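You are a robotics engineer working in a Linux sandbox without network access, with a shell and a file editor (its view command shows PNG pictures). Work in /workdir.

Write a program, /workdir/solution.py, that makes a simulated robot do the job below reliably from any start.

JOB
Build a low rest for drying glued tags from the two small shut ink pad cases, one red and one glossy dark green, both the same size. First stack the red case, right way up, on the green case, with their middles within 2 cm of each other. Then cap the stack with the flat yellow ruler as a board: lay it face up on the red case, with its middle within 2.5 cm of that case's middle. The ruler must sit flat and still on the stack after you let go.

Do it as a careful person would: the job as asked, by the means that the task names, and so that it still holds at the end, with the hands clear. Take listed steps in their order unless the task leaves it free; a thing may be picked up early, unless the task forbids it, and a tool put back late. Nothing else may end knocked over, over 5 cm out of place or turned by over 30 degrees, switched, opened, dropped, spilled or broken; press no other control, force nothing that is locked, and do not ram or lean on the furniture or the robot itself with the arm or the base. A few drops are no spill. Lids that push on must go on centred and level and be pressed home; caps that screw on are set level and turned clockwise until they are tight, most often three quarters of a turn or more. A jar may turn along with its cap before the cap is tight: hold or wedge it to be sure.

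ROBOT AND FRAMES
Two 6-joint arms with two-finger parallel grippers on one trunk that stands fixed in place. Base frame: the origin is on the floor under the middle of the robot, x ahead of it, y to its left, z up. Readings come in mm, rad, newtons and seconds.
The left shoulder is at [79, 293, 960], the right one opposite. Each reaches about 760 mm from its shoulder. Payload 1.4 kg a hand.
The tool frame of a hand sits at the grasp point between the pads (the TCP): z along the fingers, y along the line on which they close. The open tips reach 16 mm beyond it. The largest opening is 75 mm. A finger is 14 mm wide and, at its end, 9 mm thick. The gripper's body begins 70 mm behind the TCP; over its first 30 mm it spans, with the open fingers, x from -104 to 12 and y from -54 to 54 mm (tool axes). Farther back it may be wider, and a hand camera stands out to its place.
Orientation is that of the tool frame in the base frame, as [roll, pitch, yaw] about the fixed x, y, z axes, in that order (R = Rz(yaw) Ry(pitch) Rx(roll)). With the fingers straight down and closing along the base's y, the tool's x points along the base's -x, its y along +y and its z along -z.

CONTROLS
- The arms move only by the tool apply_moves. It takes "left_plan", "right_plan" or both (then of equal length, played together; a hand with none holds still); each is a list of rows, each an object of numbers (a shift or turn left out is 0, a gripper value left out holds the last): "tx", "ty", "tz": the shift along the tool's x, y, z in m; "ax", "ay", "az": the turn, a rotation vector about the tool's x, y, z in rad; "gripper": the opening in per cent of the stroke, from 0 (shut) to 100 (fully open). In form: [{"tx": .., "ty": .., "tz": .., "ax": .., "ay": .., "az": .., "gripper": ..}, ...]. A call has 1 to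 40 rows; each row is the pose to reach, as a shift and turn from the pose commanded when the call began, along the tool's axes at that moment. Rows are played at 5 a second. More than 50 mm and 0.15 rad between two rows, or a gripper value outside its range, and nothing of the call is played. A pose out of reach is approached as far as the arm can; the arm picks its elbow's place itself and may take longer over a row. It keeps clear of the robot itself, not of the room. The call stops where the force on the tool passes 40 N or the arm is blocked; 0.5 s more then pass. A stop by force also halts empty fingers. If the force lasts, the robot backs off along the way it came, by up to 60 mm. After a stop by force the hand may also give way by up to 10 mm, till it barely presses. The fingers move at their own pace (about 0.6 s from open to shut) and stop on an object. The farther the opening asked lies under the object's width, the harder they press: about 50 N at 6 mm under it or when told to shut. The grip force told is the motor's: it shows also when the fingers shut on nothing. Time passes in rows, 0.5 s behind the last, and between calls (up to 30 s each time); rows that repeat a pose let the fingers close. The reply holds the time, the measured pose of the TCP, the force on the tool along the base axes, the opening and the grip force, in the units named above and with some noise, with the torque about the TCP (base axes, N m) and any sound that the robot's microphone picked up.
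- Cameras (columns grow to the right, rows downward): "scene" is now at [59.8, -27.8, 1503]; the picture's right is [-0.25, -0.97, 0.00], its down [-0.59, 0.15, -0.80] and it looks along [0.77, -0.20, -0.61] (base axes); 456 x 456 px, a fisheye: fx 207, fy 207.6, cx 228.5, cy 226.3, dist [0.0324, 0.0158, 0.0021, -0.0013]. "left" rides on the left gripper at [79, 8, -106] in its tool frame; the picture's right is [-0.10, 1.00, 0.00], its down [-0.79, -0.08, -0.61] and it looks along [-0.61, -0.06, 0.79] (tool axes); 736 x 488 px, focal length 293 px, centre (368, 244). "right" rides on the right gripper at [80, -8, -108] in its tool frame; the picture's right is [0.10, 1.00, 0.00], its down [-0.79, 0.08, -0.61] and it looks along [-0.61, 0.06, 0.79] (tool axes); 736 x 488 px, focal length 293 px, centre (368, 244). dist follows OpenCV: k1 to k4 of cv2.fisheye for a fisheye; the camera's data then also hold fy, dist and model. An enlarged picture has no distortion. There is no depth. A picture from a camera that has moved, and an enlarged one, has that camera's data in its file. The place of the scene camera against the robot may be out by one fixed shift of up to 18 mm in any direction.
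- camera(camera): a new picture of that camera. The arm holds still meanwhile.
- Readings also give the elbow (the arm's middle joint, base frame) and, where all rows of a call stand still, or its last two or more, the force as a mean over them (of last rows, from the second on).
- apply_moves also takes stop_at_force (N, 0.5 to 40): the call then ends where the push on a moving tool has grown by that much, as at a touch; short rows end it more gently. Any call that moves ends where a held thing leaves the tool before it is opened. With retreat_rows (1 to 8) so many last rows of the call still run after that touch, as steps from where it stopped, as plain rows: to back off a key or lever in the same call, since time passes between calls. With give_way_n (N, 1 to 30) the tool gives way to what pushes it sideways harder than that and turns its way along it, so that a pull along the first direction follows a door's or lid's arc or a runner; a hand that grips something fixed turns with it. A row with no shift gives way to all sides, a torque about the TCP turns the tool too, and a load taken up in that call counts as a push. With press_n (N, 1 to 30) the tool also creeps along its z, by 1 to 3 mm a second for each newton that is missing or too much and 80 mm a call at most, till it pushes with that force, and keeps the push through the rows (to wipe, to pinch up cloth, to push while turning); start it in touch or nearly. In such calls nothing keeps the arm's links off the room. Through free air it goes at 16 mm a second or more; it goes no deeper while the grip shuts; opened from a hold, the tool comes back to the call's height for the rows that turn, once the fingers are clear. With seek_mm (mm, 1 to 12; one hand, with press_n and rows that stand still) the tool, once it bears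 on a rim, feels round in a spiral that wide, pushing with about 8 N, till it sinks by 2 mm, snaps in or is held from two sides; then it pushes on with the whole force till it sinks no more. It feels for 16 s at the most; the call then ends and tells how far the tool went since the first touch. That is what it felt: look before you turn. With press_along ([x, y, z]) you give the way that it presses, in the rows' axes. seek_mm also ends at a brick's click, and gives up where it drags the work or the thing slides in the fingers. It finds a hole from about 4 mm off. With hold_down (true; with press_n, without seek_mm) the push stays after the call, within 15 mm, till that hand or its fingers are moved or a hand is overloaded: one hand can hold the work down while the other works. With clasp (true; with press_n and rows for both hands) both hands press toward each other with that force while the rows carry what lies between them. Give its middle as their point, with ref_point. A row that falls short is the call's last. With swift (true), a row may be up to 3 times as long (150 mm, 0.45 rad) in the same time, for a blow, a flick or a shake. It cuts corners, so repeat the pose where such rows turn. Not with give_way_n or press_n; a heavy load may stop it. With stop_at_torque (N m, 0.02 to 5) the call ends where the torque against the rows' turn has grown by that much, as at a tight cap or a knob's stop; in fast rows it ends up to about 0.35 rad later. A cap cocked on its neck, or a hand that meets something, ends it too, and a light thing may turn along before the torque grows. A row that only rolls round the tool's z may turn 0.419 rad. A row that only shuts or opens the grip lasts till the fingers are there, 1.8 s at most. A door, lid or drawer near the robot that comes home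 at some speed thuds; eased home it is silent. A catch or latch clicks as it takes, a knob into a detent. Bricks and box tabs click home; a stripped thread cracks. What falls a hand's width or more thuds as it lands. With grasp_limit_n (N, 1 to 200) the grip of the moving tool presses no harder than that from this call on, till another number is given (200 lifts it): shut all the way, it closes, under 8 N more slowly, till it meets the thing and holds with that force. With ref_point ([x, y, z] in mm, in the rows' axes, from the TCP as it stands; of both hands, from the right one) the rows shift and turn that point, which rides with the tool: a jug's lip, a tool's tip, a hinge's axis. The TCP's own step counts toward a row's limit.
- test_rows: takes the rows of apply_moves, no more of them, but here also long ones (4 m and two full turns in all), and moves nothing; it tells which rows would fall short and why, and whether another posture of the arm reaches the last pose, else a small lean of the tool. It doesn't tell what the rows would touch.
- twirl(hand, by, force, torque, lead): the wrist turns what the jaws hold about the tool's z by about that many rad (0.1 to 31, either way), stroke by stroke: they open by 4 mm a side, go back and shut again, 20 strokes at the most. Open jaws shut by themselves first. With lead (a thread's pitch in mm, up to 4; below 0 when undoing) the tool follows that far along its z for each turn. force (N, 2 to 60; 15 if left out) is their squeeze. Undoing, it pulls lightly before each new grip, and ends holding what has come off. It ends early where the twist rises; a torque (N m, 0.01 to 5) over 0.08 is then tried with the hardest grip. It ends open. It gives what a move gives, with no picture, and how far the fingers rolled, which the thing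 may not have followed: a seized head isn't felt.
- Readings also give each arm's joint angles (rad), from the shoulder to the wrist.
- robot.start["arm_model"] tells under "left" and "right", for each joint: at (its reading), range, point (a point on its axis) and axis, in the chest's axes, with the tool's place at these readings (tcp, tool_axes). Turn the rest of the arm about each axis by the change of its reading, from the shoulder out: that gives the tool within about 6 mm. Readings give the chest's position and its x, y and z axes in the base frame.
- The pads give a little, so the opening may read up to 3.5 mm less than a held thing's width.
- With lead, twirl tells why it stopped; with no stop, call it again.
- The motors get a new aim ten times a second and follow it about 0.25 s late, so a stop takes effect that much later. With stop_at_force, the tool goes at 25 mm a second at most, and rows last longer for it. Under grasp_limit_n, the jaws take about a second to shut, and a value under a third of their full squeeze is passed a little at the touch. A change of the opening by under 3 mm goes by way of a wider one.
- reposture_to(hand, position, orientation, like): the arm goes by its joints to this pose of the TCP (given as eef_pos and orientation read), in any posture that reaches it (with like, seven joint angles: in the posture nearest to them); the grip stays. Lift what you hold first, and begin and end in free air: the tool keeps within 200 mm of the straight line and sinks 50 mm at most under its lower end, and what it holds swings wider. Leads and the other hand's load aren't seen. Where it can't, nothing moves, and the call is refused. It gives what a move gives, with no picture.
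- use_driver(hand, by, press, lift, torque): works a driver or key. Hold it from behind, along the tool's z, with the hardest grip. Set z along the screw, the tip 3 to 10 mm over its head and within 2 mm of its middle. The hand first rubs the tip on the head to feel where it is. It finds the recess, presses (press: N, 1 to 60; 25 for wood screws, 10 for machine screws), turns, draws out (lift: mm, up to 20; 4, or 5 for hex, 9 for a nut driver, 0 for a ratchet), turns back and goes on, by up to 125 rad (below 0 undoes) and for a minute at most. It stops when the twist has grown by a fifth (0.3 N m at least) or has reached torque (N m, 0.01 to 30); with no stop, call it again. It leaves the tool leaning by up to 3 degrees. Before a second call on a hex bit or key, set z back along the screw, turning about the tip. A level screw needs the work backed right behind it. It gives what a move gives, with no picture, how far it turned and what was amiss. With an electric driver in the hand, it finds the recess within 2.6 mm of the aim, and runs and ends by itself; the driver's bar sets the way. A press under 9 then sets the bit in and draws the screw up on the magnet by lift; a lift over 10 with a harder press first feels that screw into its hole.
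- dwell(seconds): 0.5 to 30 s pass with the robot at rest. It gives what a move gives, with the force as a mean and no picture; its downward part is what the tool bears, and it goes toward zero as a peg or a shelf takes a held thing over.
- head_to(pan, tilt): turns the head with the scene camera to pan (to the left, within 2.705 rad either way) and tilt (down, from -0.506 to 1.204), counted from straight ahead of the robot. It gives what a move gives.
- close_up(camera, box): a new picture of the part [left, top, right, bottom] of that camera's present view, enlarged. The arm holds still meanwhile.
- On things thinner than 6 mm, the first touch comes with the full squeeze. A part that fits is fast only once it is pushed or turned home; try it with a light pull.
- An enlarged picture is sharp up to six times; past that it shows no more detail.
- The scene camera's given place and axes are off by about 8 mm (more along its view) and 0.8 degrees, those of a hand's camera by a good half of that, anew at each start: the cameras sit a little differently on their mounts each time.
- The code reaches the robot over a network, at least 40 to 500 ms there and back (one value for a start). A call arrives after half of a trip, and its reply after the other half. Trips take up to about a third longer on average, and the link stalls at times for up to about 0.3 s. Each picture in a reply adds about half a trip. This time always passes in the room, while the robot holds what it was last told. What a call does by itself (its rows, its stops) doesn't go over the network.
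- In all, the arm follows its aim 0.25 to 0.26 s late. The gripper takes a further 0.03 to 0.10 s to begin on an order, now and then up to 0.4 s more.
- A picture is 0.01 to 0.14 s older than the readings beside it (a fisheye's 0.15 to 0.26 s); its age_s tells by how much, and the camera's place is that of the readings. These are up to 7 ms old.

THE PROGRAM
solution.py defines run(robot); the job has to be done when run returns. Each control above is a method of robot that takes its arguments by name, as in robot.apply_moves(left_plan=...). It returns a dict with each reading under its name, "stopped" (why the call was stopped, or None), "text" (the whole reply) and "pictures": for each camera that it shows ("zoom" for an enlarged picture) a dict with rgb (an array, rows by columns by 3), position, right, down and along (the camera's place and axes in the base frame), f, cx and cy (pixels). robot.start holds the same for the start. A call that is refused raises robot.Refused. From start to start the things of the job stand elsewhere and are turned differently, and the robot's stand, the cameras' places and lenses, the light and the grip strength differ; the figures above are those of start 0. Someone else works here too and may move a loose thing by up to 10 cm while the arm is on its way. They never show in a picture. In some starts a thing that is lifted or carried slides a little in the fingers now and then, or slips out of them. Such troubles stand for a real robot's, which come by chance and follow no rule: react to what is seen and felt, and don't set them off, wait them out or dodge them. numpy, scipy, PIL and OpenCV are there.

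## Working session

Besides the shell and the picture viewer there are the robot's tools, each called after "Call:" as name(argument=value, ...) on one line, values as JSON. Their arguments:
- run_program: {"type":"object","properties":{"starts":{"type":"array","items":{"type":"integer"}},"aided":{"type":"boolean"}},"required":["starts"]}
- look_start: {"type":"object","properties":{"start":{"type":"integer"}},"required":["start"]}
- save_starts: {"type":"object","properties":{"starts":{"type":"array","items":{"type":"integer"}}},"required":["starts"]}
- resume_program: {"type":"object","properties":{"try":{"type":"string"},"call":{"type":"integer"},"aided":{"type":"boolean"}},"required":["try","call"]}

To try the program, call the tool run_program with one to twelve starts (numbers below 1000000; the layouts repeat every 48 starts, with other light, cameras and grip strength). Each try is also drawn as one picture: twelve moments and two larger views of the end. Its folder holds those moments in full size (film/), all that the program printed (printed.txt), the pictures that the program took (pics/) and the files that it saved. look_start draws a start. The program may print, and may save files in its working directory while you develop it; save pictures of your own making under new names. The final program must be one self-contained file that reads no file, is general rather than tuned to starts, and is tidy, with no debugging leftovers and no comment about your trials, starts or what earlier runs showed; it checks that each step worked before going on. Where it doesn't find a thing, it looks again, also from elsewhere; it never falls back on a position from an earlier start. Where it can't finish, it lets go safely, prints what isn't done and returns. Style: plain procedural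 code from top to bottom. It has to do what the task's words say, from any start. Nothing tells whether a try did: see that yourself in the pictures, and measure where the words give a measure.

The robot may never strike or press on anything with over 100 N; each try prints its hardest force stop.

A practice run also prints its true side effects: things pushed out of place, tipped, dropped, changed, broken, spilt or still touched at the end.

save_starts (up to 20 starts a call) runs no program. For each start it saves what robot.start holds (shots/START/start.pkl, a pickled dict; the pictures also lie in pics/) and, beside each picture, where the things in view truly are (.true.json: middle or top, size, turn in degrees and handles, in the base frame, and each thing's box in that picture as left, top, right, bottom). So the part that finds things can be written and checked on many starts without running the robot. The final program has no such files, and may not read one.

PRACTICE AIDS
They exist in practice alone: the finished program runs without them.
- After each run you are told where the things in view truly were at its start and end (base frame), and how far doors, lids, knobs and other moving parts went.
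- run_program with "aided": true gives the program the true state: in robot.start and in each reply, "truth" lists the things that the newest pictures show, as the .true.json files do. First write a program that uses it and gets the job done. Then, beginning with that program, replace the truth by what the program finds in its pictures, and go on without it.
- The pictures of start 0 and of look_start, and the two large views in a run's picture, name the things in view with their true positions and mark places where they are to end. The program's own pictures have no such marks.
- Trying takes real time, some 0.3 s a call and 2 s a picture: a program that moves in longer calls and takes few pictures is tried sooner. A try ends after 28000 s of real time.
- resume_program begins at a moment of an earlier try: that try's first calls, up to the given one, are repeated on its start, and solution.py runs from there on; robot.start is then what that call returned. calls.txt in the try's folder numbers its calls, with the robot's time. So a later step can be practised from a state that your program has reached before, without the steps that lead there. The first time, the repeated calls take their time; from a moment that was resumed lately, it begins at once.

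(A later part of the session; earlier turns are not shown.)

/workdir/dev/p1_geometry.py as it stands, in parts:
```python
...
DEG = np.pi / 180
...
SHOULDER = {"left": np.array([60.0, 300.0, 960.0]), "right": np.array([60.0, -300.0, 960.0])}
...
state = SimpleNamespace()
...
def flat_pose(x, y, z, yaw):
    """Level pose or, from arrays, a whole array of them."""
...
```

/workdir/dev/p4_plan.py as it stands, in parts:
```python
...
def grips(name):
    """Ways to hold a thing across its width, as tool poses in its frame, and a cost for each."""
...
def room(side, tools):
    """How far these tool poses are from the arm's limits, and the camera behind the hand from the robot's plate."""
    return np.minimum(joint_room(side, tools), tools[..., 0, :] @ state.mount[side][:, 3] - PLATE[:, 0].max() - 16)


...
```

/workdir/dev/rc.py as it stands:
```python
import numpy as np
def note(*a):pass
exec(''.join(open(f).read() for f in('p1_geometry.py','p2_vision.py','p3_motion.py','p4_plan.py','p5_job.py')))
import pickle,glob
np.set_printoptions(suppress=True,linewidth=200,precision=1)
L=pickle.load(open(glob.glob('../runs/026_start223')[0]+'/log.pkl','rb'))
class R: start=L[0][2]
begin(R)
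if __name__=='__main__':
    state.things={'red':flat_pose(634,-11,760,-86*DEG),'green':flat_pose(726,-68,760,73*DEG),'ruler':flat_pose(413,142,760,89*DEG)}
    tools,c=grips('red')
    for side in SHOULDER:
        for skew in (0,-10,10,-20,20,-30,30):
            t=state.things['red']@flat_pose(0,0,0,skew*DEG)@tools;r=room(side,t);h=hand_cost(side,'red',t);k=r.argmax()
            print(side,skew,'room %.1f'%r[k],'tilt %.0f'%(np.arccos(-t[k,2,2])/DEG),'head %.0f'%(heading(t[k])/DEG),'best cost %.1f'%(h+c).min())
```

```bash
cd /workdir/dev; python -c "
import pickle
L=pickle.load(open('lay.pkl','rb'));print(type(L),len(L));print(list(L.items())[:2] if isinstance(L,dict) else L[:2])"; cat dbg.py; cat moves.py | head -40; ls ../shots | wc -l; ls ../runs | tail -30
```

```text
<class 'dict'> 32
[(1, {'red': array([441., -57., 768., -96.]), 'green': array([ 580., -112.,  768.,  173.]), 'ruler': array([503., 141., 761., -54.])}), (2, {'red': array([486.,  15., 768.,  61.]), 'green': array([ 535.,  -89.,  768., -162.]), 'ruler': array([340., 103., 761.,  65.])})]

# ---- development harness
import pickle as _pk, time as _time
np.set_printoptions(suppress=True,linewidth=200,precision=1)
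_LOG=[];_NOTES=[]
def note(*a): _NOTES.append(f'[{len(_LOG)-1}] '+' '.join(f'{x:.2f}' if isinstance(x,float) else str(x) for x in a))
class _Rec:
    def __init__(s,r): s.r=r;s.start=r.start;s.Refused=r.Refused;_LOG.append(('start',{},r.start))
    def __getattr__(s,n):
        def f(**k):
            r=getattr(s.r,n)(**k);_LOG.append((n,k,r))
            if n=='apply_moves' and r['stopped']: note('STOPPED',r['stopped'])
            if n=='camera' and 'truth' in r and k['camera']!='scene':
                T=r['truth'];T=T['things'] if isinstance(T,dict) else T
                note('   truth',' | '.join(f"{t['name'][:5]} {t['centre']} {t.get('yaw',t.get('now'))} {t.get('tilt','')}" for t in T if t['name'] in('ink pad','ruler') or 'pad lid' in t['name'] and abs(t['now'])>0.5))
            return r
        return f
_SNAP=[]
import copy as _cp
def _state():
    d={k:_cp.deepcopy(v) for k,v in vars(state).items() if k not in('robot','reply','head_picture','wide')}
    d['reply']={k:v for k,v in state.reply.items() if k!='pictures'};return d
_locate=locate
def locate(view,name,guesses=None):
    bef=_state();old=dict(state.things);t=_time.time();ok=_locate(view,name,guesses);e=state.error[view.camera]
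    k=max(i for i,l in enumerate(_LOG) if l[2].get('pictures'))
    mv=''
    if ok and name in old: d=np.linalg.inv(old[name])@state.things[name];mv=f'moved {d[:2,3]} {heading(d)/DEG:.1f}'
    note('look',view.camera,name,ok,(f'{state.things[name][:3,3]} {heading(state.things[name])/DEG:.0f}' if ok else ''),mv,'lean %.0f'%(np.arccos(min(state.things[name][2,2],1))/DEG) if ok and not is_level(state.things[name]) else '','err',e[:-3]/DEG,e[-3:],'%.1fs'%(_time.time()-t))
    _SNAP.append((k,name,ok,camera_pose(view,e),all_poses(view),bef,view.camera,guesses))
    return ok
_check=check_hold
def check_hold(view):
    bef=_state();old=state.held.T;ok=_check(view);d=np.linalg.inv(old)@state.held.T
    k=max(i for i,l in enumerate(_LOG) if l[2].get('pictures'));note('hold',ok,d[:3,3],rotvec_of(d)/DEG,state.held.name,'sunk %.1f'%state.held.sunk)
    _SNAP.append((k,'held',ok,camera_pose(view,state.error[view.camera]),all_poses(view),bef,view.camera,None))
    return ok
_run=run
def run(robot):
    try: _run(_Rec(robot))
    finally:
        if getattr(robot,'replay',0) is not True: _pk.dump(_LOG,open('log.pkl','wb'))
        _pk.dump(_SNAP,open('snap.pkl','wb'));open('notes.txt','w').write('\n'.join(_NOTES)+'\n')
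def describe(p):
    g=p.grip;tilt=np.arctan2(-g[2,0],-g[2,2]);d=np.array([np.cos(heading(g)),np.sin(heading(g))])
    return f'{p.side} cost {p.cost:.1f} tilt {tilt/DEG:.0f} back {-g[:2,3]@d-TIP_REACH*np.sin(tilt):.0f} final {p.final} goal {p.goal[:3,3]} {heading(p.goal)/DEG:.0f}'
import pickle,sys,glob,numpy as np
LAY={}
for d in sorted(glob.glob('../runs/0[12][0-9]_*')):
    try: L=pickle.load(open(d+'/log.pkl','rb'))
    except Exception: continue
    if len(L[0])<3 or 'truth' not in L[0][2]: continue
    last={};first={};gr=False
    for i,l in enumerate(L):
        r=l[2]
        if any(r.get(s+'_gripper_force',0)>10 for s in('left','right')): held=i
        else: held=locals().get('held',-99) if i else -99
        if 'truth' not in r or not r.get('pictures'): continue
        T=r['truth'];T=T['things'] if isinstance(T,dict) else T
        for t in T:
            n=t['name']
            if n=='ink pad':
                c=[u for u in T if 'pad lid' in u['name'] and np.linalg.norm(np.array(u['centre'])-t['centre']-[0,0,10])<5]
                if not c: continue
                n=c[0]['name'].split()[0]
            elif n!='ruler': continue
            p=np.r_[t['centre'],t['yaw']];first.setdefault(n,p)
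            if n in last and np.linalg.norm(p[:2]-last[n][1][:2])>15 and held<last[n][0]-8: print(d[8:],n,last[n][0],i,last[n][1][[0,1,3]],'->',(p-last[n][1])[[0,1,3]],'%.0f'%np.linalg.norm(p[:2]-last[n][1][:2]))
            last[n]=(i,p)
    if len(first)==3: LAY[int(d.split('start')[1])%48]=first
pickle.dump(LAY,open('lay.pkl','wb'));print(sorted(LAY))
32
025_start151
025_start155
025_start156
025_start157
025_start158
025_start163
025_start166
025_start174
025_start195
026_start192
026_start198
026_start200
026_start207
026_start213
026_start216
026_start217
026_start218
026_start219
026_start220
026_start221
026_start223
027_start32
027_start33
027_start34
027_start35
027_start36
027_start37
027_start38
027_start39
rep
```

```bash
cd /workdir/dev; cat p2_vision.py | sed -n 1,330p
```

```text
# ---------------------------------------------------------------- pictures

def lens_pose(picture):
    T = np.eye(4)
    T[:3] = np.column_stack([picture[key] for key in ("right", "down", "along", "position")])
    return T


def tool_reading(side, reply):
    return pose(reply[side + "_eef_pos"], Rotation.from_euler("xyz", reply[side + "_orientation"]).as_rotvec())


def camera_pose(view, error):
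    """Pose of the view's camera under this estimate of the head's or the arm's error."""
    if view.camera == "scene":
        return view.read @ pose(error[3:], error[:3])
    return true_pose(view.camera, view.read, error) @ state.mount[view.camera]


def project(view, eye, points):
    """Pixels of points seen from the camera pose eye; what is behind the camera lands far outside."""
    local = (points - eye[:3, 3]) @ eye[:3, :3]
    return view.centre + view.f * local[..., :2] / np.maximum(local[..., 2:], 1.0)


def sample(image, pixels):
    """Values of an image at an N x M x 2 array of pixels; 0 outside it."""
    return cv2.remap(image, np.clip(pixels, -9, 9999).astype(np.float32), None, cv2.INTER_LINEAR)


def on_plane(view, eye, pixels, height):
    rays = np.c_[(pixels - view.centre) / view.f, np.ones(len(pixels))] @ eye[:3, :3].T
    return eye[:2, 3] + rays[:, :2] * (height - eye[2, 3]) / np.minimum(rays[:, 2:], -1e-3)


def cover(view, eye, hulls, clear, pen=5):
    """Copy of the mask clear with the outlines of these convex point sets blanked."""
    clear = clear.copy()
    for points in hulls:
        share = np.linspace(0, 1, 17)[:, None, None, None]
        points = (points[:, None] * share + points[None] * (1 - share)).reshape(-1, 3)
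        points = points[(points - eye[:3, 3]) @ eye[:3, 2] > 8]
        if len(points) > 2:
            outline = cv2.convexHull(np.rint(project(view, eye, points)).astype(np.int32))
            cv2.fillConvexPoly(clear, outline, 0)
            cv2.polylines(clear, [outline], True, 0, pen)
    return clear


def finger_points(points, opening, sign):
    return (points + [0, opening / 2, 0]) * [1, sign, 1]


def past_gripper(view, opening):
    hulls = [finger_points(FINGER_HULL, opening, sign) for sign in (-1, 1)] + [BODY_HULL]
    return cover(view, state.mount[view.camera], hulls, np.ones(view.shape, np.float32))


def make_view(camera, picture):
    """Prepare a picture: where it was taken from, its colour measures, and which pixels show the room."""
    rgb = cv2.GaussianBlur(picture["rgb"].astype(np.float32), (0, 0), 0.8)
    view = SimpleNamespace(camera=camera, rgb=rgb, shape=rgb.shape[:2], f=picture["f"], read=lens_pose(picture),
                           centre=np.array([picture["cx"], picture["cy"]]), clear=np.ones(rgb.shape[:2], np.float32))
    if camera != "scene":
        view.read = view.read @ np.linalg.inv(state.given_mount[camera])
        view.clear = past_gripper(view, state.reply[camera + "_gripper_width"])
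    eye = camera_pose(view, state.error[camera])
    rows, columns = np.nonzero(view.clear[::6, ::6])
    near = np.linalg.norm(on_plane(view, eye, 6.0 * np.c_[columns, rows], TABLE) - eye[:2, 3], axis=1) < 900
    logs = np.log(rgb + 10)
    tones = logs[6 * rows, 6 * columns][near if near.sum() > 50 else slice(None)]
    greyness = tones.mean(1) - 3 * np.ptp(tones, axis=1)
    r, g, b = cv2.split(logs - np.median(tones[greyness >= np.quantile(greyness, 0.6)], axis=0))
    view.light = (r + g + b) / 3
    view.tint = {"red": r - g - 0.8 * np.maximum(g - b, 0), "green": 1.5 * (g - r),
                 "ruler": 0.7 * (g - b - 1.5 * np.abs(r - g - 0.1))}
    view.colour = {name: np.clip((tint - 0.12) / 0.3, 0, 1) for name, tint in view.tint.items()}
    view.dark = np.clip((-view.light - 0.45) / 0.4, 0, 1) * (1 - np.maximum(view.colour["red"], view.colour["green"]))
    around = cv2.medianBlur(cv2.resize(np.uint8(np.clip(128 + 100 * view.light, 0, 255)), None, fx=0.125, fy=0.125), 31)
    around = (cv2.resize(around, view.shape[::-1]).astype(np.float32) - 128) / 100
    view.glare = np.clip((view.light - around - 0.06) / 0.12, 0, 1)
    view.blinding = np.clip((rgb.min(-1) - 235) / 15, -9, 1)
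    view.face = {name: np.minimum(colour + 0.7 * view.glare, 1) for name, colour in view.colour.items()}
    odd = (np.ptp([r, g, b], axis=0) > 0.16) | (np.abs(view.light - around) > 0.25)
    view.bare = 1 - cv2.medianBlur(np.uint8(odd), 5).astype(np.float32)
    return view


def hidden_by(view, eye, name, T, others):
    """Mask of the pixels in which this thing is not covered by the robot or by a higher or nearer thing."""
    def rank(key, pose_):
        return pose_[2, 3] + SIZE[key][2] - 0.002 * gap_between(pose_, eye)
    hulls = [carry_points(other, corners(key)) for key, other in others.items()
             if key != name and rank(key, other) > rank(name, T)]
    return cover(view, eye, hulls + [PLATE], view.clear)


# ---------------------------------------------------------------- rough search by colour

def sides(name):
    """Outward normal, direction, distance from the middle and half length of a thing's four sides."""
    length, width, _ = SIZE[name]
    x, y = np.eye(3)[:2]
    return [(x, y, length / 2, width / 2), (y, x, width / 2, length / 2),
            (-x, y, length / 2, width / 2), (-y, x, width / 2, length / 2)]


def top_points(name):
    length, width, height = SIZE[name]
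    return np.array([[x, y, height] for x in np.linspace(3 - length / 2, length / 2 - 3, 2 + int(length / 15))
                     for y in np.linspace(3 - width / 2, width / 2 - 3, 1 + int(width / 15))])


def likeness(view, eye, name, poses, clear):
    """How well the picture's colours match the thing at each pose: near 1 for a full, clear view."""
    colour, dark, face = view.colour[name] * clear, view.dark * clear, view.face[name] * clear
    solid = face if name == "ruler" else np.maximum(face, dark)

    def mean(image, points):
        return sample(image, project(view, eye, carry_points(poses, points))).mean(1)

    score = mean(face, top_points(name))
    towards = np.einsum("nij,ni->nj", poses[:, :3, :3], eye[:3, 3] - poses[:, :3, 3])
    walls, shown = 0, 1e-6
    for normal, along, distance, half in sides(name):
        line = normal * distance + np.linspace(3 - half, half - 3, 2 + int(half / 12))[:, None] * along
        facing = np.maximum(towards @ normal - distance, 0) * half
        before, behind = mean(solid, line + 5 * normal), mean(solid, line + 4 * normal + SIZE[name][2] * UP)
        score -= 0.2 * np.where(facing > 0, before, behind)
        if name != "ruler":
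            past_ends = normal * distance + np.outer([-half - 5, half + 5], along) + 5 * UP
            wall = 0.6 * mean(dark, line + 5 * UP) + 0.4 * mean(colour, line + 16 * UP) - 0.2 * mean(dark, past_ends)
            walls += facing * wall
            shown += facing
    return score if name == "ruler" else (score + walls / shown) / 2


def climb(view, eye, name, clear, start, reach, steps):
    """The likest level pose within reach (along, across, turn) of start, and its likeness."""
    best, reach = start, np.array(reach, float)
    for _ in range(3):
        along, across, turn = grid(*map(np.linspace, -reach, reach, steps))
        poses = best @ flat_pose(along, across, 0, turn)
        scores = likeness(view, eye, name, poses, clear) - 1e-4 * gap_between(poses, start)
        best = poses[scores.argmax()]
        reach, steps = 1.5 * reach / (np.array(steps) - 1), (5, 5, 5)
    return scores.max(), best


def along_ruler(view, eye, T, clear, places):
    """For these places on the ruler's line: how much it looks like a ruler there, and how well they show.

    Where glare takes its colour, the ruler is still yellower or brighter than what lies to both sides.
    """
    x, y = np.meshgrid(places, [-9.0, 9.0, -25.0, 25.0])
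    pixels = project(view, eye, carry_points(T, np.stack([x, y, 0 * x + SIZE["ruler"][2]], -1)))
    images = view.colour["ruler"], view.tint["ruler"], view.light, clear
    colour, tint, light, shown = (sample(image, pixels) for image in images)
    stands_out = (tint[:2].mean(0) - tint[2:]) / 0.15 + np.maximum(light[:2].mean(0) - light[2:], 0) / 0.25
    resolved = np.minimum(2 * np.linalg.norm(np.gradient(pixels[0], axis=0), axis=1), 1)
    return np.maximum(colour[:2].mean(0), np.clip(stands_out * shown[2:], 0, 1).min(0)), shown[:2].min(0) * resolved


def runs_on(view, eye, T, clear, slack):
    """Tells whether the ruler's yellow goes on for more than slack past an end of the pose T."""
    x, y = grid(SIZE["ruler"][0] / 2 + np.r_[0, slack:slack + 16:3], [-6.0, 6.0])
    for sign in (-1, 1):
        pixels = project(view, eye, carry_points(T, np.c_[sign * x, y, 0 * x + SIZE["ruler"][2]])).reshape(2, -1, 2)
        shown = (sample(clear, pixels) > 0.99) & (np.linalg.norm(pixels - pixels[:, :1], axis=-1) > 5)
        if shown.sum() > 3 and sample(view.colour["ruler"], pixels)[shown].mean() > 0.5:
            return True
    return False


def far_end(view, eye, T, sign):
    """How far beyond its place at T the ruler's end on this side of x lies; 0 unless that is plain to see."""
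    beyond = np.arange(-60, 61, 2.0)
    likely, _ = along_ruler(view, eye, T, view.clear, sign * (SIZE["ruler"][0] / 2 + beyond))
    cut = 10 + np.argmax(np.cumsum(likely - 0.5)[10:-10])
    note('NOTE far end', beyond[cut], likely[:cut].mean(), likely[cut + 2:].mean())
    plain = likely[:cut - 1].min() > 0.8 and likely[cut + 2:].mean() < 0.2 and abs(beyond[cut]) > 7
    return np.clip(beyond[cut], -22, 22) if plain else 0.0


def refine(view, eye, name, clear, start):
    """The likest pose close to start, and its likeness."""
    if name != "ruler":
        return climb(view, eye, name, clear, start, (30, 30, 9 * DEG), (9, 9, 3))
    _, start = climb(view, eye, name, clear, start, (30, 30, 9 * DEG), (3, 13, 11))
    shifts, half = np.arange(-100, 101, 2), SIZE[name][0] / 2
    likely, shown = along_ruler(view, eye, start, clear, np.arange(-100 - half, 101 + half, 2))
    gains = np.convolve((likely - 0.5) * shown, np.ones(len(likely) - len(shifts) + 1), "valid")
    start = start @ flat_pose(shifts[np.argmax(gains - 0.02 * np.abs(shifts))], 0, 0, 0)
    return climb(view, eye, name, clear, start, (0, 2, 0.5 * DEG), (2, 3, 3))


def lifted(view, eye, name, clear, flat):
    """Poses in which a thing could rest that looks as if it lay on the table at flat, with their likeness."""
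    found = []
    for height in np.arange(1 + 2 * len(BELOW[name])) * SIZE["red"][2] / 2:
        ray = eye[:3, 3] - flat[:3, 3]
        T = resting(name, pose(ray * height / ray[2]) @ flat)
        if abs(T[2, 3] - TABLE - height) < 8:
            score, T = refine(view, eye, name, clear, T)
            found.append((score, resting(name, T)))
    return found


def search(view, eye, name, clear, near=None):
    """Likely poses of a thing, near a pose or anywhere in reach, with their likeness; best first."""
    mask = cv2.morphologyEx(np.uint8(view.colour[name] * clear > 0.5), cv2.MORPH_CLOSE, np.ones((5, 5), np.uint8))
    _, labels, stats, _ = cv2.connectedComponentsWithStats(mask)
    found, blobs = [], 0
    for label in 1 + np.argsort(-stats[1:, cv2.CC_STAT_AREA])[:25]:
        points = on_plane(view, eye, np.argwhere(labels == label)[:, ::-1], TABLE + SIZE[name][2])
        middle = np.median(points, axis=0)
        if near is None:
            wanted = blobs < 8 and min(np.linalg.norm(middle - shoulder[:2]) for shoulder in SHOULDER.values()) < 860
        else:
            wanted = blobs < 2 and np.linalg.norm(middle - near[:2, 3]) < 150 + SIZE[name][0] / 2
        if not wanted or len(points) < 12:
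            continue
        blobs += 1
        if name == "ruler":
            axis = np.linalg.eigh(np.cov(points.T))[1][:, 1]
            start = flat_pose(*middle, TABLE, np.arctan2(axis[1], axis[0]))
            found.append(climb(view, eye, name, clear, start, (140, 15, 6 * DEG), (29, 7, 7)))
        else:
            for yaw in (0, 60 * DEG, 120 * DEG):
                start = flat_pose(*middle, TABLE, yaw)
                found.append(climb(view, eye, name, clear, start, (40, 40, 24 * DEG), (11, 11, 5)))
    found = [item for score, T in found if score > 0.25 for item in lifted(view, eye, name, clear, T)]
    return sorted(found, key=lambda item: -item[0])


# ---------------------------------------------------------------- fine fit to edges

def ruler_outline(towards):
    """Edges of the ruler, whose rim is rounded, seen from this point of its own frame."""
    radius, edges = SIZE["ruler"][2] / 2, []
    for normal, along, distance, half in sides("ruler"):
        rim = normal * (distance - radius) + radius * UP
        out = normal * max(towards[2] - radius, 1.0) - UP * ((towards - rim) @ normal)
        out /= np.linalg.norm(out)
        if distance < half or out[2] < np.cos(18 * DEG):  # the far end can't be made out at a grazing angle
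            edges.append((rim + radius * out + np.outer([3 - half, half - 3], along), -out, "rim", 0.4))
    return edges


def outline(name, towards):
    """Edges of a thing seen from this point of its own frame: (ends, way inward, look, play in mm)."""
    if name == "ruler":
        return ruler_outline(towards)
    height = SIZE[name][2]
    edges, facing = [], []
    for index, (normal, along, distance, half) in enumerate(sides(name)):
        ends = normal * (distance - 0.2) + np.outer([3 - half, half - 3], along)
        slope = (towards @ normal - distance) / max(towards[2], 1.0)
        facing.append(slope > 0)
        if slope <= 0:
            if towards[2] > height + 0.12 * np.linalg.norm(towards[:2]):
                edges.append((ends + (height - 0.8) * UP, -normal, "top", 0.3))
        else:
            if index % 2 == 0:
                edges.append((ends + LID_RIM * UP, UP, "colour", 0.3))
            elif slope < 1.0:  # the lid has no rim on its hinge side, which may be either long side
                edges.append((ends + (LID_RIM + 3) * UP, UP, "colour", 0.3 + 3 * np.sin(np.arctan(slope))))
            if slope > 0.25:
                edges.append((ends - 0.3 * normal + 0.5 * UP, UP, "dark", 0.4))
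    for index, (normal, _, distance, _) in enumerate(sides(name)):
        other, _, other_distance, _ = sides(name)[index - 1]
        if facing[index] != facing[index - 1]:
            corner = normal * (distance - 0.4) + other * (other_distance - 0.4)
            inward = -other if facing[index] else -normal
            edges.append((corner + np.outer([2, height - 2], UP), inward, "dark", 0.6))
    return edges


def edge_samples(view, eye, ends, T, clear, count):
    """Points of an edge, and their pixels, spread evenly over what shows of it; None if that is too little."""
    points = ends[0] + np.linspace(0, 1, 300)[:, None] * (ends[1] - ends[0])
    pixels = project(view, eye, carry_points(T, points))
    inside = (pixels > 3).all(1) & (pixels < np.array(view.shape[::-1]) - 4).all(1)
    shown = inside & (sample(clear, pixels[None])[0] > 0.99)
    length = np.cumsum(shown * np.linalg.norm(np.gradient(pixels, axis=0), axis=1))
    if shown.mean() < 0.1 or length[-1] < 9:
        return None
    chosen = np.searchsorted(length, (np.arange(count) + 0.5) / count * length[-1])
    return points[chosen], pixels[chosen]


def find_edge(view, eye, name, edge, T, clear, radius):
    """Look for an edge within radius pixels of where it should be.

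    Gives None if it is out of sight, else a record whose pixels are None if nothing is there.
    """
    ends, inward, look, play = edge
    count = 24
    samples = edge_samples(view, eye, ends, T, clear, count)
    if samples is None:
        return None
    points, pixels = samples
    run = pixels[-1] - pixels[0]
    share = (pixels - pixels[0]) @ run / (run @ run)
    normal = np.array([run[1], -run[0]]) / np.linalg.norm(run)
    if (project(view, eye, carry_points(T, points[:1] + inward))[0] - pixels[0]) @ normal > 0:
        normal = -normal
    record = SimpleNamespace(name=name, normal=normal, pixels=None)

    offsets = np.arange(-radius - 4, radius + 5)
    across = np.clip(pixels[:, None] + offsets[:, None] * normal, 0, np.array(view.shape[::-1]) - 1)

    def slope(image):
        return np.gradient(sample(image, across), axis=1)

    if look == "dark":
        strength = np.maximum(slope(view.light), 0) / 0.15
    elif look == "rim":
        strength = np.maximum(-slope(np.minimum(view.tint[name], 0.4)) / 0.05, -1.5 * slope(view.face[name])).clip(0)
    elif look == "top":
        strength = np.maximum(-slope(np.maximum(view.tint[name], view.blinding)), 0) / 0.1
        strength += 1.5 * np.maximum(-slope(view.glare), 0)
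    else:
        strength = np.maximum(-slope(view.tint[name]), 0) / 0.1
    lean = int(min(1.5 * radius, 0.15 * np.linalg.norm(run))) + 1
    middle, skew = np.meshgrid(np.arange(4, len(offsets) - 4), np.arange(-lean, lean + 1), indexing="ij")
    lines = np.clip(np.rint(middle[..., None] + skew[..., None] * (share - 0.5)).astype(int), 0, len(offsets) - 1)
    rows = np.arange(count)
    scores = (strength / (1 + strength))[rows, lines].mean(-1) * (1 - 0.3 * (offsets[middle] / (radius + 1)) ** 2)
```

```bash
cd /workdir/dev; cat p2_vision.py | sed -n 330,620p
```

```text
    scores = (strength / (1 + strength))[rows, lines].mean(-1) * (1 - 0.3 * (offsets[middle] / (radius + 1)) ** 2)
    line = lines[np.unravel_index(scores.argmax(), scores.shape)]
    strong = strength[rows, line] > 0.25
    if strong.sum() < count / 3:
        return record

    window = np.clip(line[:, None] + np.arange(-3, 4), 0, len(offsets) - 1)
    change = slope(view.rgb)[rows[:, None], window]
    change = (change * change.sum(1, keepdims=True)).sum(-1)
    change = np.maximum(change - 0.35 * change.max(1, keepdims=True), 0) + 1e-9
    found = (change * offsets[window]).sum(1) / change.sum(1)
    weights = strong.astype(float)
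    scatter = 0.4 + (look == "rim") * 0.1 * view.f / ((carry_points(T, points) - eye[:3, 3]) @ eye[:3, 2])
    for _ in range(3):
        coefficients = np.polyfit(share, found, 1, w=weights)
        weights = strong / np.hypot(1, (np.polyval(coefficients, share) - found) / scatter)
    pair = np.nonzero(weights > 0.4)[0]
    if len(pair) >= count / 3:
        pair = pair[[len(pair) // 8, -1 - len(pair) // 8]]
        record.points = points[pair]
        record.pixels = pixels[pair] + np.polyval(coefficients, share[pair])[:, None] * normal
        record.play = 0.25 + play * view.f / ((carry_points(T, record.points) - eye[:3, 3]) @ eye[:3, 2])
    return record


def misfit(view, eye, T, record):
    return (project(view, eye, carry_points(T, record.points)) - record.pixels) @ record.normal / record.play


def solve(groups_of, x, scale):
    """Robust least squares from x on; gives the solution and its covariance.

    groups_of gives pairs of residuals and their tolerance. A group far beyond its tolerance,
    such as a wrong edge or a thing that was moved, pulls only weakly.
    """
    def residuals(values):
        return np.concatenate([part for part, _ in groups_of(values)])

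    for turn in range(15):
        if turn % 5 == 0:
            base = residuals(x)
            slopes = np.column_stack([residuals(x + step) - base for step in np.diag(1e-4 * scale)]) / 1e-4
        groups = groups_of(x)
        weights = np.concatenate([np.full(len(part), 1 / (1 + part @ part / tolerance ** 2))
                                  for part, tolerance in groups])
        inverse = np.linalg.inv(slopes.T * weights @ slopes + 1e-6 * np.eye(len(x)))
        x = x - scale * (inverse @ (slopes.T * weights) @ np.concatenate([part for part, _ in groups]))
    return x, inverse * np.outer(scale, scale)


def fit(view, eye_of, start, error, covariance, things, others, radii):
    """Fit the camera's error and the things' poses to the edges in the view.

    The error begins at start and is expected at error, within covariance; its new estimate and
    covariance are returned. Each thing has a pose T to begin at, an expected pose and a spread.
    It gets its fitted T, and the numbers of its edges that are in sight, that are found and that match.
    """
    whiten = np.linalg.cholesky(np.linalg.inv(covariance)).T
    names, count = list(things), len(error)
    free = {name: np.nonzero(things[name].spread)[0] for name in names}
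    cuts = np.cumsum([count] + [len(free[name]) for name in names])[:-1]
    x, scale = [start], [np.sqrt(np.diag(covariance))]
    for name in names:
        offset = np.linalg.inv(things[name].expected) @ things[name].T
        x.append(np.r_[offset[:3, 3], rotvec_of(offset)][free[name]])
        scale.append(things[name].spread[free[name]])
    x, scale = np.concatenate(x), np.concatenate(scale)

    def unpack(values):
        parts = np.split(values, cuts)
        poses = {}
        for name, part in zip(names, parts[1:]):
            step = np.zeros(6)
            step[free[name]] = part
            poses[name] = things[name].expected @ pose(step[:3], step[3:])
        return eye_of(parts[0]), poses

    def groups_of(values):
        eye, poses = unpack(values)
        return ([(whiten @ (values[:count] - error), np.inf)]
                + [(part, 2.0) for part in np.split(values / scale, cuts)[1:]]
                + [(misfit(view, eye, poses[r.name], r), max(2.0, radius / 1.5)) for r in seen])

    for radius in radii:
        eye, poses = unpack(x)
        records, scene = [], {**others, **poses}
        for name in names:
            clear = hidden_by(view, eye, name, poses[name], scene)
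            cases = [carry_points(T, corners(key)) for key, T in scene.items() if key not in (name, "ruler")]
            apart = cover(view, eye, cases, clear)
            for edge in outline(name, (np.linalg.inv(poses[name]) @ eye)[:3, 3]):
                mask = apart if edge[2] == "dark" else clear
                records.append(find_edge(view, eye, name, edge, poses[name], mask, radius))
        records = [record for record in records if record is not None]
        seen = [record for record in records if record.pixels is not None]
        x, spread = solve(groups_of, x, scale)
    eye, poses = unpack(x)
    for name in names:
        thing = things[name]
        thing.T = poses[name]
        thing.in_sight = sum(record.name == name for record in records)
        thing.found = sum(record.name == name for record in seen)
        thing.matched = sum(r.name == name and np.abs(misfit(view, eye, thing.T, r)).max() < 2.2 for r in seen)
    return x[:count], spread[:count, :count]


def calibrate_mount(view):
    """Find where the hand's camera really sits from the outline of the fingers; tells whether that worked."""
    side, opening = view.camera, state.reply[view.camera + "_gripper_width"]
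    edges = [(finger_points(edge[:2], opening, sign), edge[2] * [1, sign, 1], "dark", 0.1)
             for edge in FINGER_EDGES for sign in (-1, 1)]
    spread = np.array([4, 4, 10, 0.002, 0.002, 0.002])
    x, everywhere = np.zeros(6), np.ones(view.shape, np.float32)

    def mount(values):
        return state.given_mount[side] @ pose(values[:3], values[3:])

    def groups_of(values):
        return [(values / spread, np.inf)] + [(misfit(view, mount(values), np.eye(4), r), radius) for r in seen]

    for radius in (24, 12, 5, 3):
        used = edges[2:] if radius > 12 else edges
        records = [find_edge(view, mount(x), None, edge, np.eye(4), everywhere, radius) for edge in used]
        seen = [record for record in records if record is not None and record.pixels is not None]
        x, _ = solve(groups_of, x, spread)
    good = sum(np.abs(misfit(view, mount(x), np.eye(4), record)).max() < 2 for record in seen) >= 6
    if good:
        state.mount[side] = mount(x)
    return good


# ---------------------------------------------------------------- finding things

def lying(T, last):
    """A thing to be fitted from T on, that was last seen at the pose last, or never."""
    if last is not None and abs(wrap(heading(T) - heading(last))) > np.pi / 2:
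        T = T @ flat_pose(0, 0, 0, np.pi)
    give = 0.0 if is_level(T) else 1.0
    if last is not None and is_level(T) == is_level(last) and abs(T[2, 3] - last[2, 3]) <= 4 * give + 0.01:
        expected, shift, turn = last, 5.0, 1.2 * DEG
    else:
        expected, shift, turn = T, 30.0, 15 * DEG
    spread = np.array([shift, shift, 3 * give, 4 * DEG * give, 3 * DEG * give, turn])
    return SimpleNamespace(T=T, expected=expected, spread=spread)


def merit(view, eye, name, thing, others):
    """Rating of a fitted thing by its edges and by the colours of what shows of it: 0 if it isn't there."""
    clear = hidden_by(view, eye, name, thing.T, others)
    shown = sample(clear, project(view, eye, carry_points(thing.T, top_points(name)))[None]).mean()
    stayed = thing.spread[0] < 10 and gap_between(thing.T, thing.expected) < 12
    if stayed:
        fits = thing.matched >= 2 and thing.found >= 0.6 * thing.in_sight
    else:
        fits = thing.matched >= max(3 if shown >= 0.4 else 5, 0.6 * thing.in_sight)
    if not fits or name == "ruler" and runs_on(view, eye, thing.T, clear, 9):
        return 0.0
    inside = clear > cover(view, eye, [carry_points(thing.T, corners(name))], clear, 1)
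    colour = view.colour[name][inside]
    solid = np.maximum.reduce([colour, 0.8 * view.glare[inside], view.dark[inside] * (name != "ruler")])
    thing.dbg = (colour.mean(), solid.mean())
    if len(colour) < 40 or colour.mean() < 0.08 or solid.mean() < 0.5:
        return 0.0
    return (thing.matched / thing.in_sight + solid.mean()) / 2


def read_face(view, eye, others):
    """Note which way up the ruler lies, if enough of it shows: only its face bears dark marks."""
    T = state.things["ruler"]
    x, y = np.meshgrid(np.arange(-148.0, 149), np.arange(-13.5, 14, 3))
    pixels = project(view, eye, carry_points(T, np.stack([x, y, 0 * x + SIZE["ruler"][2]], -1)))
    shown = sample(hidden_by(view, eye, "ruler", T, others) * view.colour["ruler"], pixels) > 0.3
    shown = cv2.erode(np.uint8(shown), np.ones((1, 15), np.uint8)) > 0
    if shown.mean() > 0.4:
        marks = cv2.morphologyEx(sample(view.light, pixels), cv2.MORPH_BLACKHAT, np.ones((1, 11), np.uint8))
        note('face', view.camera, np.quantile(marks[shown], 0.97), shown.mean())
        state.face_up = np.quantile(marks[shown], 0.97) > 0.06


def all_poses(view):
    """Where the things are believed to be as the view was taken."""
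    poses = dict(state.things)
    if state.held:
        side = state.held.side
        read = view.read if view.camera == side else tool_reading(side, state.reply)
        poses[state.held.name] = true_pose(side, read, state.error[side]) @ state.held.T
    return poses


def locate(view, name, guesses=None):
    """Find a thing in the view, and correct the camera's pose by it and by the other things in sight.

    Without guesses it is sought where it was last seen and then, little turned, round about.
    Tells whether it was found.
    """
    camera, others = view.camera, all_poses(view)
    error, covariance = state.error[camera], state.covariance[camera]
    last = others.pop(name, None)

    def eye_of(values):
        return camera_pose(view, values)

    def candidates():
        eye = eye_of(error)
        clear = hidden_by(view, eye, name, guesses[0] if guesses else last, others)
        if last is not None:
            yield last
        for T in guesses or [last]:
            yield refine(view, eye, name, clear, T)[1]
        if not guesses:
            yield from [T for score, T in search(view, eye, name, clear, last)
                        if score > 0.2 and abs(wrap(heading(T) - heading(last), np.pi)) < 25 * DEG][:4]

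    best = SimpleNamespace(merit=0.0)
    for T in candidates():
        thing = lying(T, last)
        thing.error, _ = fit(view, eye_of, error, error, covariance, {name: thing}, others, (10, 5, 3))
        thing.merit = merit(view, eye_of(thing.error), name, thing, others)
        plausible = (abs(resting(name, thing.T)[2, 3] - thing.T[2, 3]) < 7
                     and (thing.error - error) @ np.linalg.solve(covariance, thing.error - error) < 40)
        if plausible and thing.merit > best.merit + 0.03:
            best = thing
        if best.merit > 0.85:
            break
    if not best.merit:
        return False

    things, eye = {name: best}, eye_of(best.error)
    others[name] = best.T
    for key, T in state.things.items():
        if key != name:
            score, start = climb(view, eye, key, hidden_by(view, eye, key, T, others), T, (24, 24, 4 * DEG), (9, 9, 5))
            things[key] = lying(start if score > 0.5 else T, T)
    starts = {key: thing.T for key, thing in things.items()}
    while True:
        for key, thing in things.items():
            thing.T = starts[key]
        new_error, new_covariance = fit(view, eye_of, best.error, error, covariance, things, others, (5, 3))
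        poor = [key for key in things if not merit(view, eye_of(new_error), key, things[key], others)]
        if not poor:
            break
        if poor == [name] and len(things) == 1:
            return False
        things = {key: thing for key, thing in things.items() if key == name or key not in poor and name not in poor}
    state.error[camera], state.covariance[camera] = new_error, new_covariance
    state.things.update({key: thing.T for key, thing in things.items()})
    state.seen.update(key for key, thing in things.items() if key == name or thing.matched >= 3)
    if name == "ruler":
        read_face(view, eye_of(new_error), others)
    return True


def likest_hold(view, name, T):
    """The pose, turned and slid from T in the fingers, at which the held thing covers most of its colour."""
    eye, everywhere = state.mount[view.camera], np.ones(view.shape, np.float32)
    gain = (view.colour[name] + view.face[name] - 1) * view.clear
    if name == "red":
        gain = np.maximum(gain, view.dark * view.clear - 0.5)
    pad = np.array([0, 0, TIP_REACH - 3 if name == "ruler" else 0])

    def covered(option):
        return -(gain * cover(view, eye, [carry_points(option, corners(name))], everywhere, 1)).sum()

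    for angles in (np.arange(-24, 25, 3), np.arange(-2, 3)):
        T = max((turn_about(pad, [0, angle * DEG, 0]) @ T for angle in sorted(angles, key=abs)), key=covered)
    return T


def check_hold(view):
    """Measure where the held thing sits in the fingers now and how far it has sunk; tells whether it shows there."""
    held = state.held
    held.sunk = np.inf
    spread = np.array([10, 0, 6, 0, 6 * DEG, 0] if held.name == "red" else [0, 1.5, 6, 1.5 * DEG, 6 * DEG, 1.5 * DEG])
    bare = SimpleNamespace(**{**vars(view), "clear": np.ones_like(view.clear) if held.name == "red" else view.clear})
    for start in (held.T, likest_hold(view, held.name, held.taken))[held.name == "ruler":]:
        thing = SimpleNamespace(T=start, expected=start, spread=spread)
        fit(bare, lambda values: state.mount[held.side] @ pose(values), np.zeros(3), np.zeros(3), 0.01 * np.eye(3),
            {held.name: thing}, {}, (20, 10, 5, 3) if held.name == "red" else (12, 6, 4))
        sunk = (np.linalg.inv(thing.T) - np.linalg.inv(held.taken))[2] @ [0, 0, TIP_REACH, 1]
        slid = np.linalg.inv(held.taken) @ thing.T
        plausible = alike(slid, np.eye(4), 30, 35 * DEG) and (held.name == "red" or sunk > -5)
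        if plausible and thing.matched >= max(2, 0.6 * thing.in_sight):
            held.T, held.sunk = thing.T, sunk
            return True
    return False
```

```bash
cd /workdir/dev; cat > cov.py <<'E'
from rc import *
import rc
LAY=pickle.load(open('lay.pkl','rb'))
for k in sorted(LAY): print(k,*[f"{n} {LAY[k][n][[0,1,3]]}" for n in('red','green','ruler')])
tools,c=grips('red')
state.things={}
print('red: smallest skew that gives room>8; rows x, cols yaw; at y=0, 100')
for y in (0,100,200):
  print('y',y)
  for x in range(560,761,20):
    row=[]
    for yaw in range(0,180,10):
        T=flat_pose(x,y,760,yaw*DEG);best='--'
        for sk in (0,5,10,15,20,25,30):
            if max(room(side,T@flat_pose(0,0,0,s*sk*DEG)@tools).max() for side in SHOULDER for s in(-1,1))>8: best='%2d'%sk;break
        row.append(best)
    print(x,' '.join(row))
E
python cov.py; python moves.py 2>/dev/null | head -70
```

```text
0 red [483.  45. -40.] green [704. -59.  44.] ruler [530. 107. 136.]
1 red [441. -57. -96.] green [ 580. -112.  173.] ruler [503. 141. -54.]
2 red [486.  15.  61.] green [ 535.  -89. -162.] ruler [340. 103.  65.]
3 red [ 532.   43. -100.] green [ 679.  -49. -104.] ruler [378. 271. -52.]
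4 red [ 598. -129. -126.] green [689.   5. -28.] ruler [ 462.  217. -139.]
5 red [ 594.   48. -174.] green [ 553. -127.  108.] ruler [458. 102.  61.]
6 red [ 519. -175.  124.] green [ 620. -112.   91.] ruler [422.  71.  54.]
7 red [390.  61. -13.] green [619. -11.  94.] ruler [491. 157. 132.]
8 red [ 498. -153.  143.] green [ 730. -188. -149.] ruler [529.  82. 132.]
9 red [ 467.   11. -134.] green [693. -88.  18.] ruler [563. 167. -60.]
10 red [512.  -6.  82.] green [ 671. -173.   46.] ruler [346. 110.  11.]
11 red [422. -22.  87.] green [ 652. -115.  137.] ruler [363. 187. -87.]
12 red [ 496.  -15. -109.] green [ 659. -119.   56.] ruler [480.  90.  37.]
13 red [457.  16. -48.] green [ 689. -168.   16.] ruler [ 549.  -54. -149.]
14 red [ 552. -110. -140.] green [700. -69. 101.] ruler [441. 150. 120.]
15 red [583. -20.  40.] green [671.  43. 179.] ruler [383. 203. 128.]
16 red [555. -77.  25.] green [ 759. -141. -128.] ruler [ 382.  105. -127.]
17 red [496.   1.  81.] green [602. -66.  67.] ruler [532. 137. 131.]
18 red [397. -86. 138.] green [ 532. -148.   50.] ruler [ 351.  110. -145.]
19 red [ 302.   36. -117.] green [ 591.  -25. -151.] ruler [368. 177. -62.]
20 red [382. -31. 179.] green [ 629. -177.   -9.] ruler [471. 106. 122.]
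21 red [611.  57. -67.] green [ 709. -119.  155.] ruler [ 498.  154. -139.]
22 red [ 499. -113.  170.] green [ 697. -172.   35.] ruler [ 363.  166. -154.]
23 red [476.   1. 144.] green [ 655. -138.   74.] ruler [424. 132.  62.]
24 red [548. -33.  11.] green [670.  49. -62.] ruler [412. 125.  59.]
25 red [479. -49.  24.] green [ 721. -111.  -53.] ruler [512. 118. -21.]
26 red [ 431.   25. -117.] green [ 651. -114.  100.] ruler [421. 134.  48.]
27 red [453.  52.  -2.] green [ 587. -105.   20.] ruler [ 383.  131. -131.]
28 red [427. -73. -74.] green [650. -87.  65.] ruler [353. 142. 171.]
29 red [657.  47. 166.] green [ 641. -163. -150.] ruler [ 503.   88. -115.]
30 red [474. 117.   7.] green [ 741.  -83. -107.] ruler [523. 170. -45.]
31 red [ 435. -105. -144.] green [ 634. -111.  162.] ruler [342. 147.  63.]
red: smallest skew that gives room>8; rows x, cols yaw; at y=0, 100
y 0
560  0  0  0  0  0  0  0  0  0  0  0  0  0  0  0  0  0  0
580  0  0  0  0  0  0  0  0  0  0  0  0  0  0  0  0  0  0
600  0  0  0  0  0  0  0  0  0  5  0  0  0  0  0  0  0  0
620  0  0  0  0  0  0  0  0  0 10  0  0  0  0  0  0  0  0
640  0  0  0  0  0  0  0  0 10 20 10  0  0  0  0  0  0  0
660  0  0  0  0  0  0  0  5 15 25 15  5  0  0  0  0  0  0
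680  0  0  0  0  0  0  5 15 25 -- 25 15  5  0  0  0  0  0
700  5  0  0  0  0  5 15 25 -- -- -- 25 15  5  0  0  0  0
720 20 10  0  5 15 25 -- -- -- -- -- -- -- 25 15  5  0 10
740 -- -- -- -- -- -- -- -- -- -- -- -- -- -- -- -- -- --
760 -- -- -- -- -- -- -- -- -- -- -- -- -- -- -- -- -- --
y 100
560  0  0  0  0  0  0  0  0  0  0  0  0  0  0  0  0  0  0
580  0  0  0  0  0  0  0  0  0  0  0  0  0  0  0  0  0  0
600  0  0  0  0  0  0  0  0  5  5  0  0  0  0  0  0  0  0
620  0  0  0  0  0  0  0  5 15 10  0  0  0  0  0  0  0  0
640  0  0  0  0  0  0  0 10 20 15  5  0  0  0  0  0  0  0
660  0  0  0  0  0  5 15 25 30 20 10  0  0  0  0  0  0  0
680  0  0  0  0 10 20 30 -- -- 25 15  5  0  0  0  0  0  0
700  0  0  0 10 20 30 -- -- -- -- 25 15  5  0  0  0  0  0
720  0  0  5 15 25 -- -- -- -- -- 30 20 10  0  0  0  0  0
740  0  5 15 25 -- -- -- -- -- -- -- -- 25 15  5  0  0  0
760 -- -- -- -- -- -- -- -- -- -- -- -- -- -- -- -- -- --
y 200
560  0  0  0  0  0  0  0  0  0  0  0  0  0  0  0  0  0  0
580  0  0  0  0  0  0  0  0 10  0  0  0  0  0  0  0  0  0
600  0  0  0  0  0  0  0  5 15  5  0  0  0  0  0  0  0  0
620  0  0  0  0  0  0  5 15 20 10  0  0  0  0  0  0  0  0
640  0  0  0  0  0  0  5 15 25 20 10  0  0  0  0  0  0  0
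660  0  0  0  0  0  0 10 20 30 25 15  5  0  0  0  0  0  0
680  0  0  0  0  0  5 15 25 -- 30 20 10  0  0  0  0  0  0
700  0  0  0  0  0 10 20 30 -- -- 25 15  5  0  0  0  0  0
720  0  0  0  0 10 20 30 -- -- -- 30 20 10  0  0  0  0  0
740  0  0  0  5 15 25 -- -- -- -- -- 30 20 10  0  0  0  0
760  0  0  5 15 25 -- -- -- -- -- -- -- 30 20 10  0  0  0
015_start5 red 12 14 [ 594.   48. -174.] -> [-51. -18.  -2.] 54
017_start15 red 10 12 [583. -20.  40.] -> [-37.  54.   2.] 65
017_start21 red 12 14 [611.  57. -67.] -> [-52.  39.   4.] 65
018_start11 red 12 14 [422. -22.  87.] -> [75.  2.  1.] 75
018_start7 red 10 12 [390.  61. -13.] -> [ 97. -12.  -4.] 98
018_start9 red 12 14 [ 467.   11. -134.] -> [ 66. -26.   1.] 71
018_start9 red 14 20 [ 533.  -15. -133.] -> [24. -9.  1.] 26
019_start17 red 45 47 [497. -16. 117.] -> [-30.  81.  -2.] 86
019_start18 red 10 12 [397. -86. 138.] -> [75. -4.  4.] 75
019_start22 red 10 12 [ 499. -113.  170.] -> [-2. 51. -6.] 51
019_start23 ruler 61 63 [424. 132.  62.] -> [57. -1. -1.] 57
020_start24 red 12 14 [548. -33.  11.] -> [ 16. -57.   0.] 59
020_start25 ruler 60 62 [512. 118. -21.] -> [-12. -65.  -1.] 66
020_start29 red 12 14 [657.  47. 166.] -> [90. 30.  6.] 95
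021_start56 ruler 91 93 [529.  82. 132.] -> [53. 47.  1.] 71
022_start49 red 12 14 [441. -57. -96.] -> [65. 27.  1.] 70
022_start50 red 12 14 [486.  15.  61.] -> [-74.  11.   1.] 75
022_start69 red 12 14 [611.  57. -67.] -> [55. 41.  0.] 69
023_start113 ruler 62 64 [532. 137. 131.] -> [ 36. -43.   1.] 56
023_start114 red 10 12 [397. -86. 138.] -> [32. 80.  1.] 86
024_start113 ruler 62 64 [532. 137. 131.] -> [-55.  55.   0.] 78
024_start146 red 12 14 [486.  15.  61.] -> [96.  2.  3.] 96
024_start97 ruler 63 65 [503. 141. -54.] -> [-48.  46.  -1.] 66
025_start156 ruler 60 62 [480.  90.  37.] -> [-59.  75.   1.] 95
025_start163 ruler 63 65 [368. 177. -62.] -> [-48.  38.   1.] 61
025_start163 ruler 65 71 [320. 215. -61.] -> [-13.  10.   0.] 16
026_start192 red 21 23 [483.  45. -40.] -> [-73.  54.   1.] 91
026_start213 red 12 14 [611.  57. -67.] -> [-27. -73.   1.] 78
026_start216 ruler 60 62 [412. 125.  59.] -> [63.  6.  0.] 63
026_start218 red 10 12 [ 431.   25. -117.] -> [ 54. -63.  -2.] 83
026_start219 red 12 14 [453.  52.  -2.] -> [-51. -63.   7.] 81
026_start221 red 12 14 [657.  47. 166.] -> [66. 64. -2.] 92
[0, 1, 2, 3, 4, 5, 6, 7, 8, 9, 10, 11, 12, 13, 14, 15, 16, 17, 18, 19, 20, 21, 22, 23, 24, 25, 26, 27, 28, 29, 30, 31]
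```

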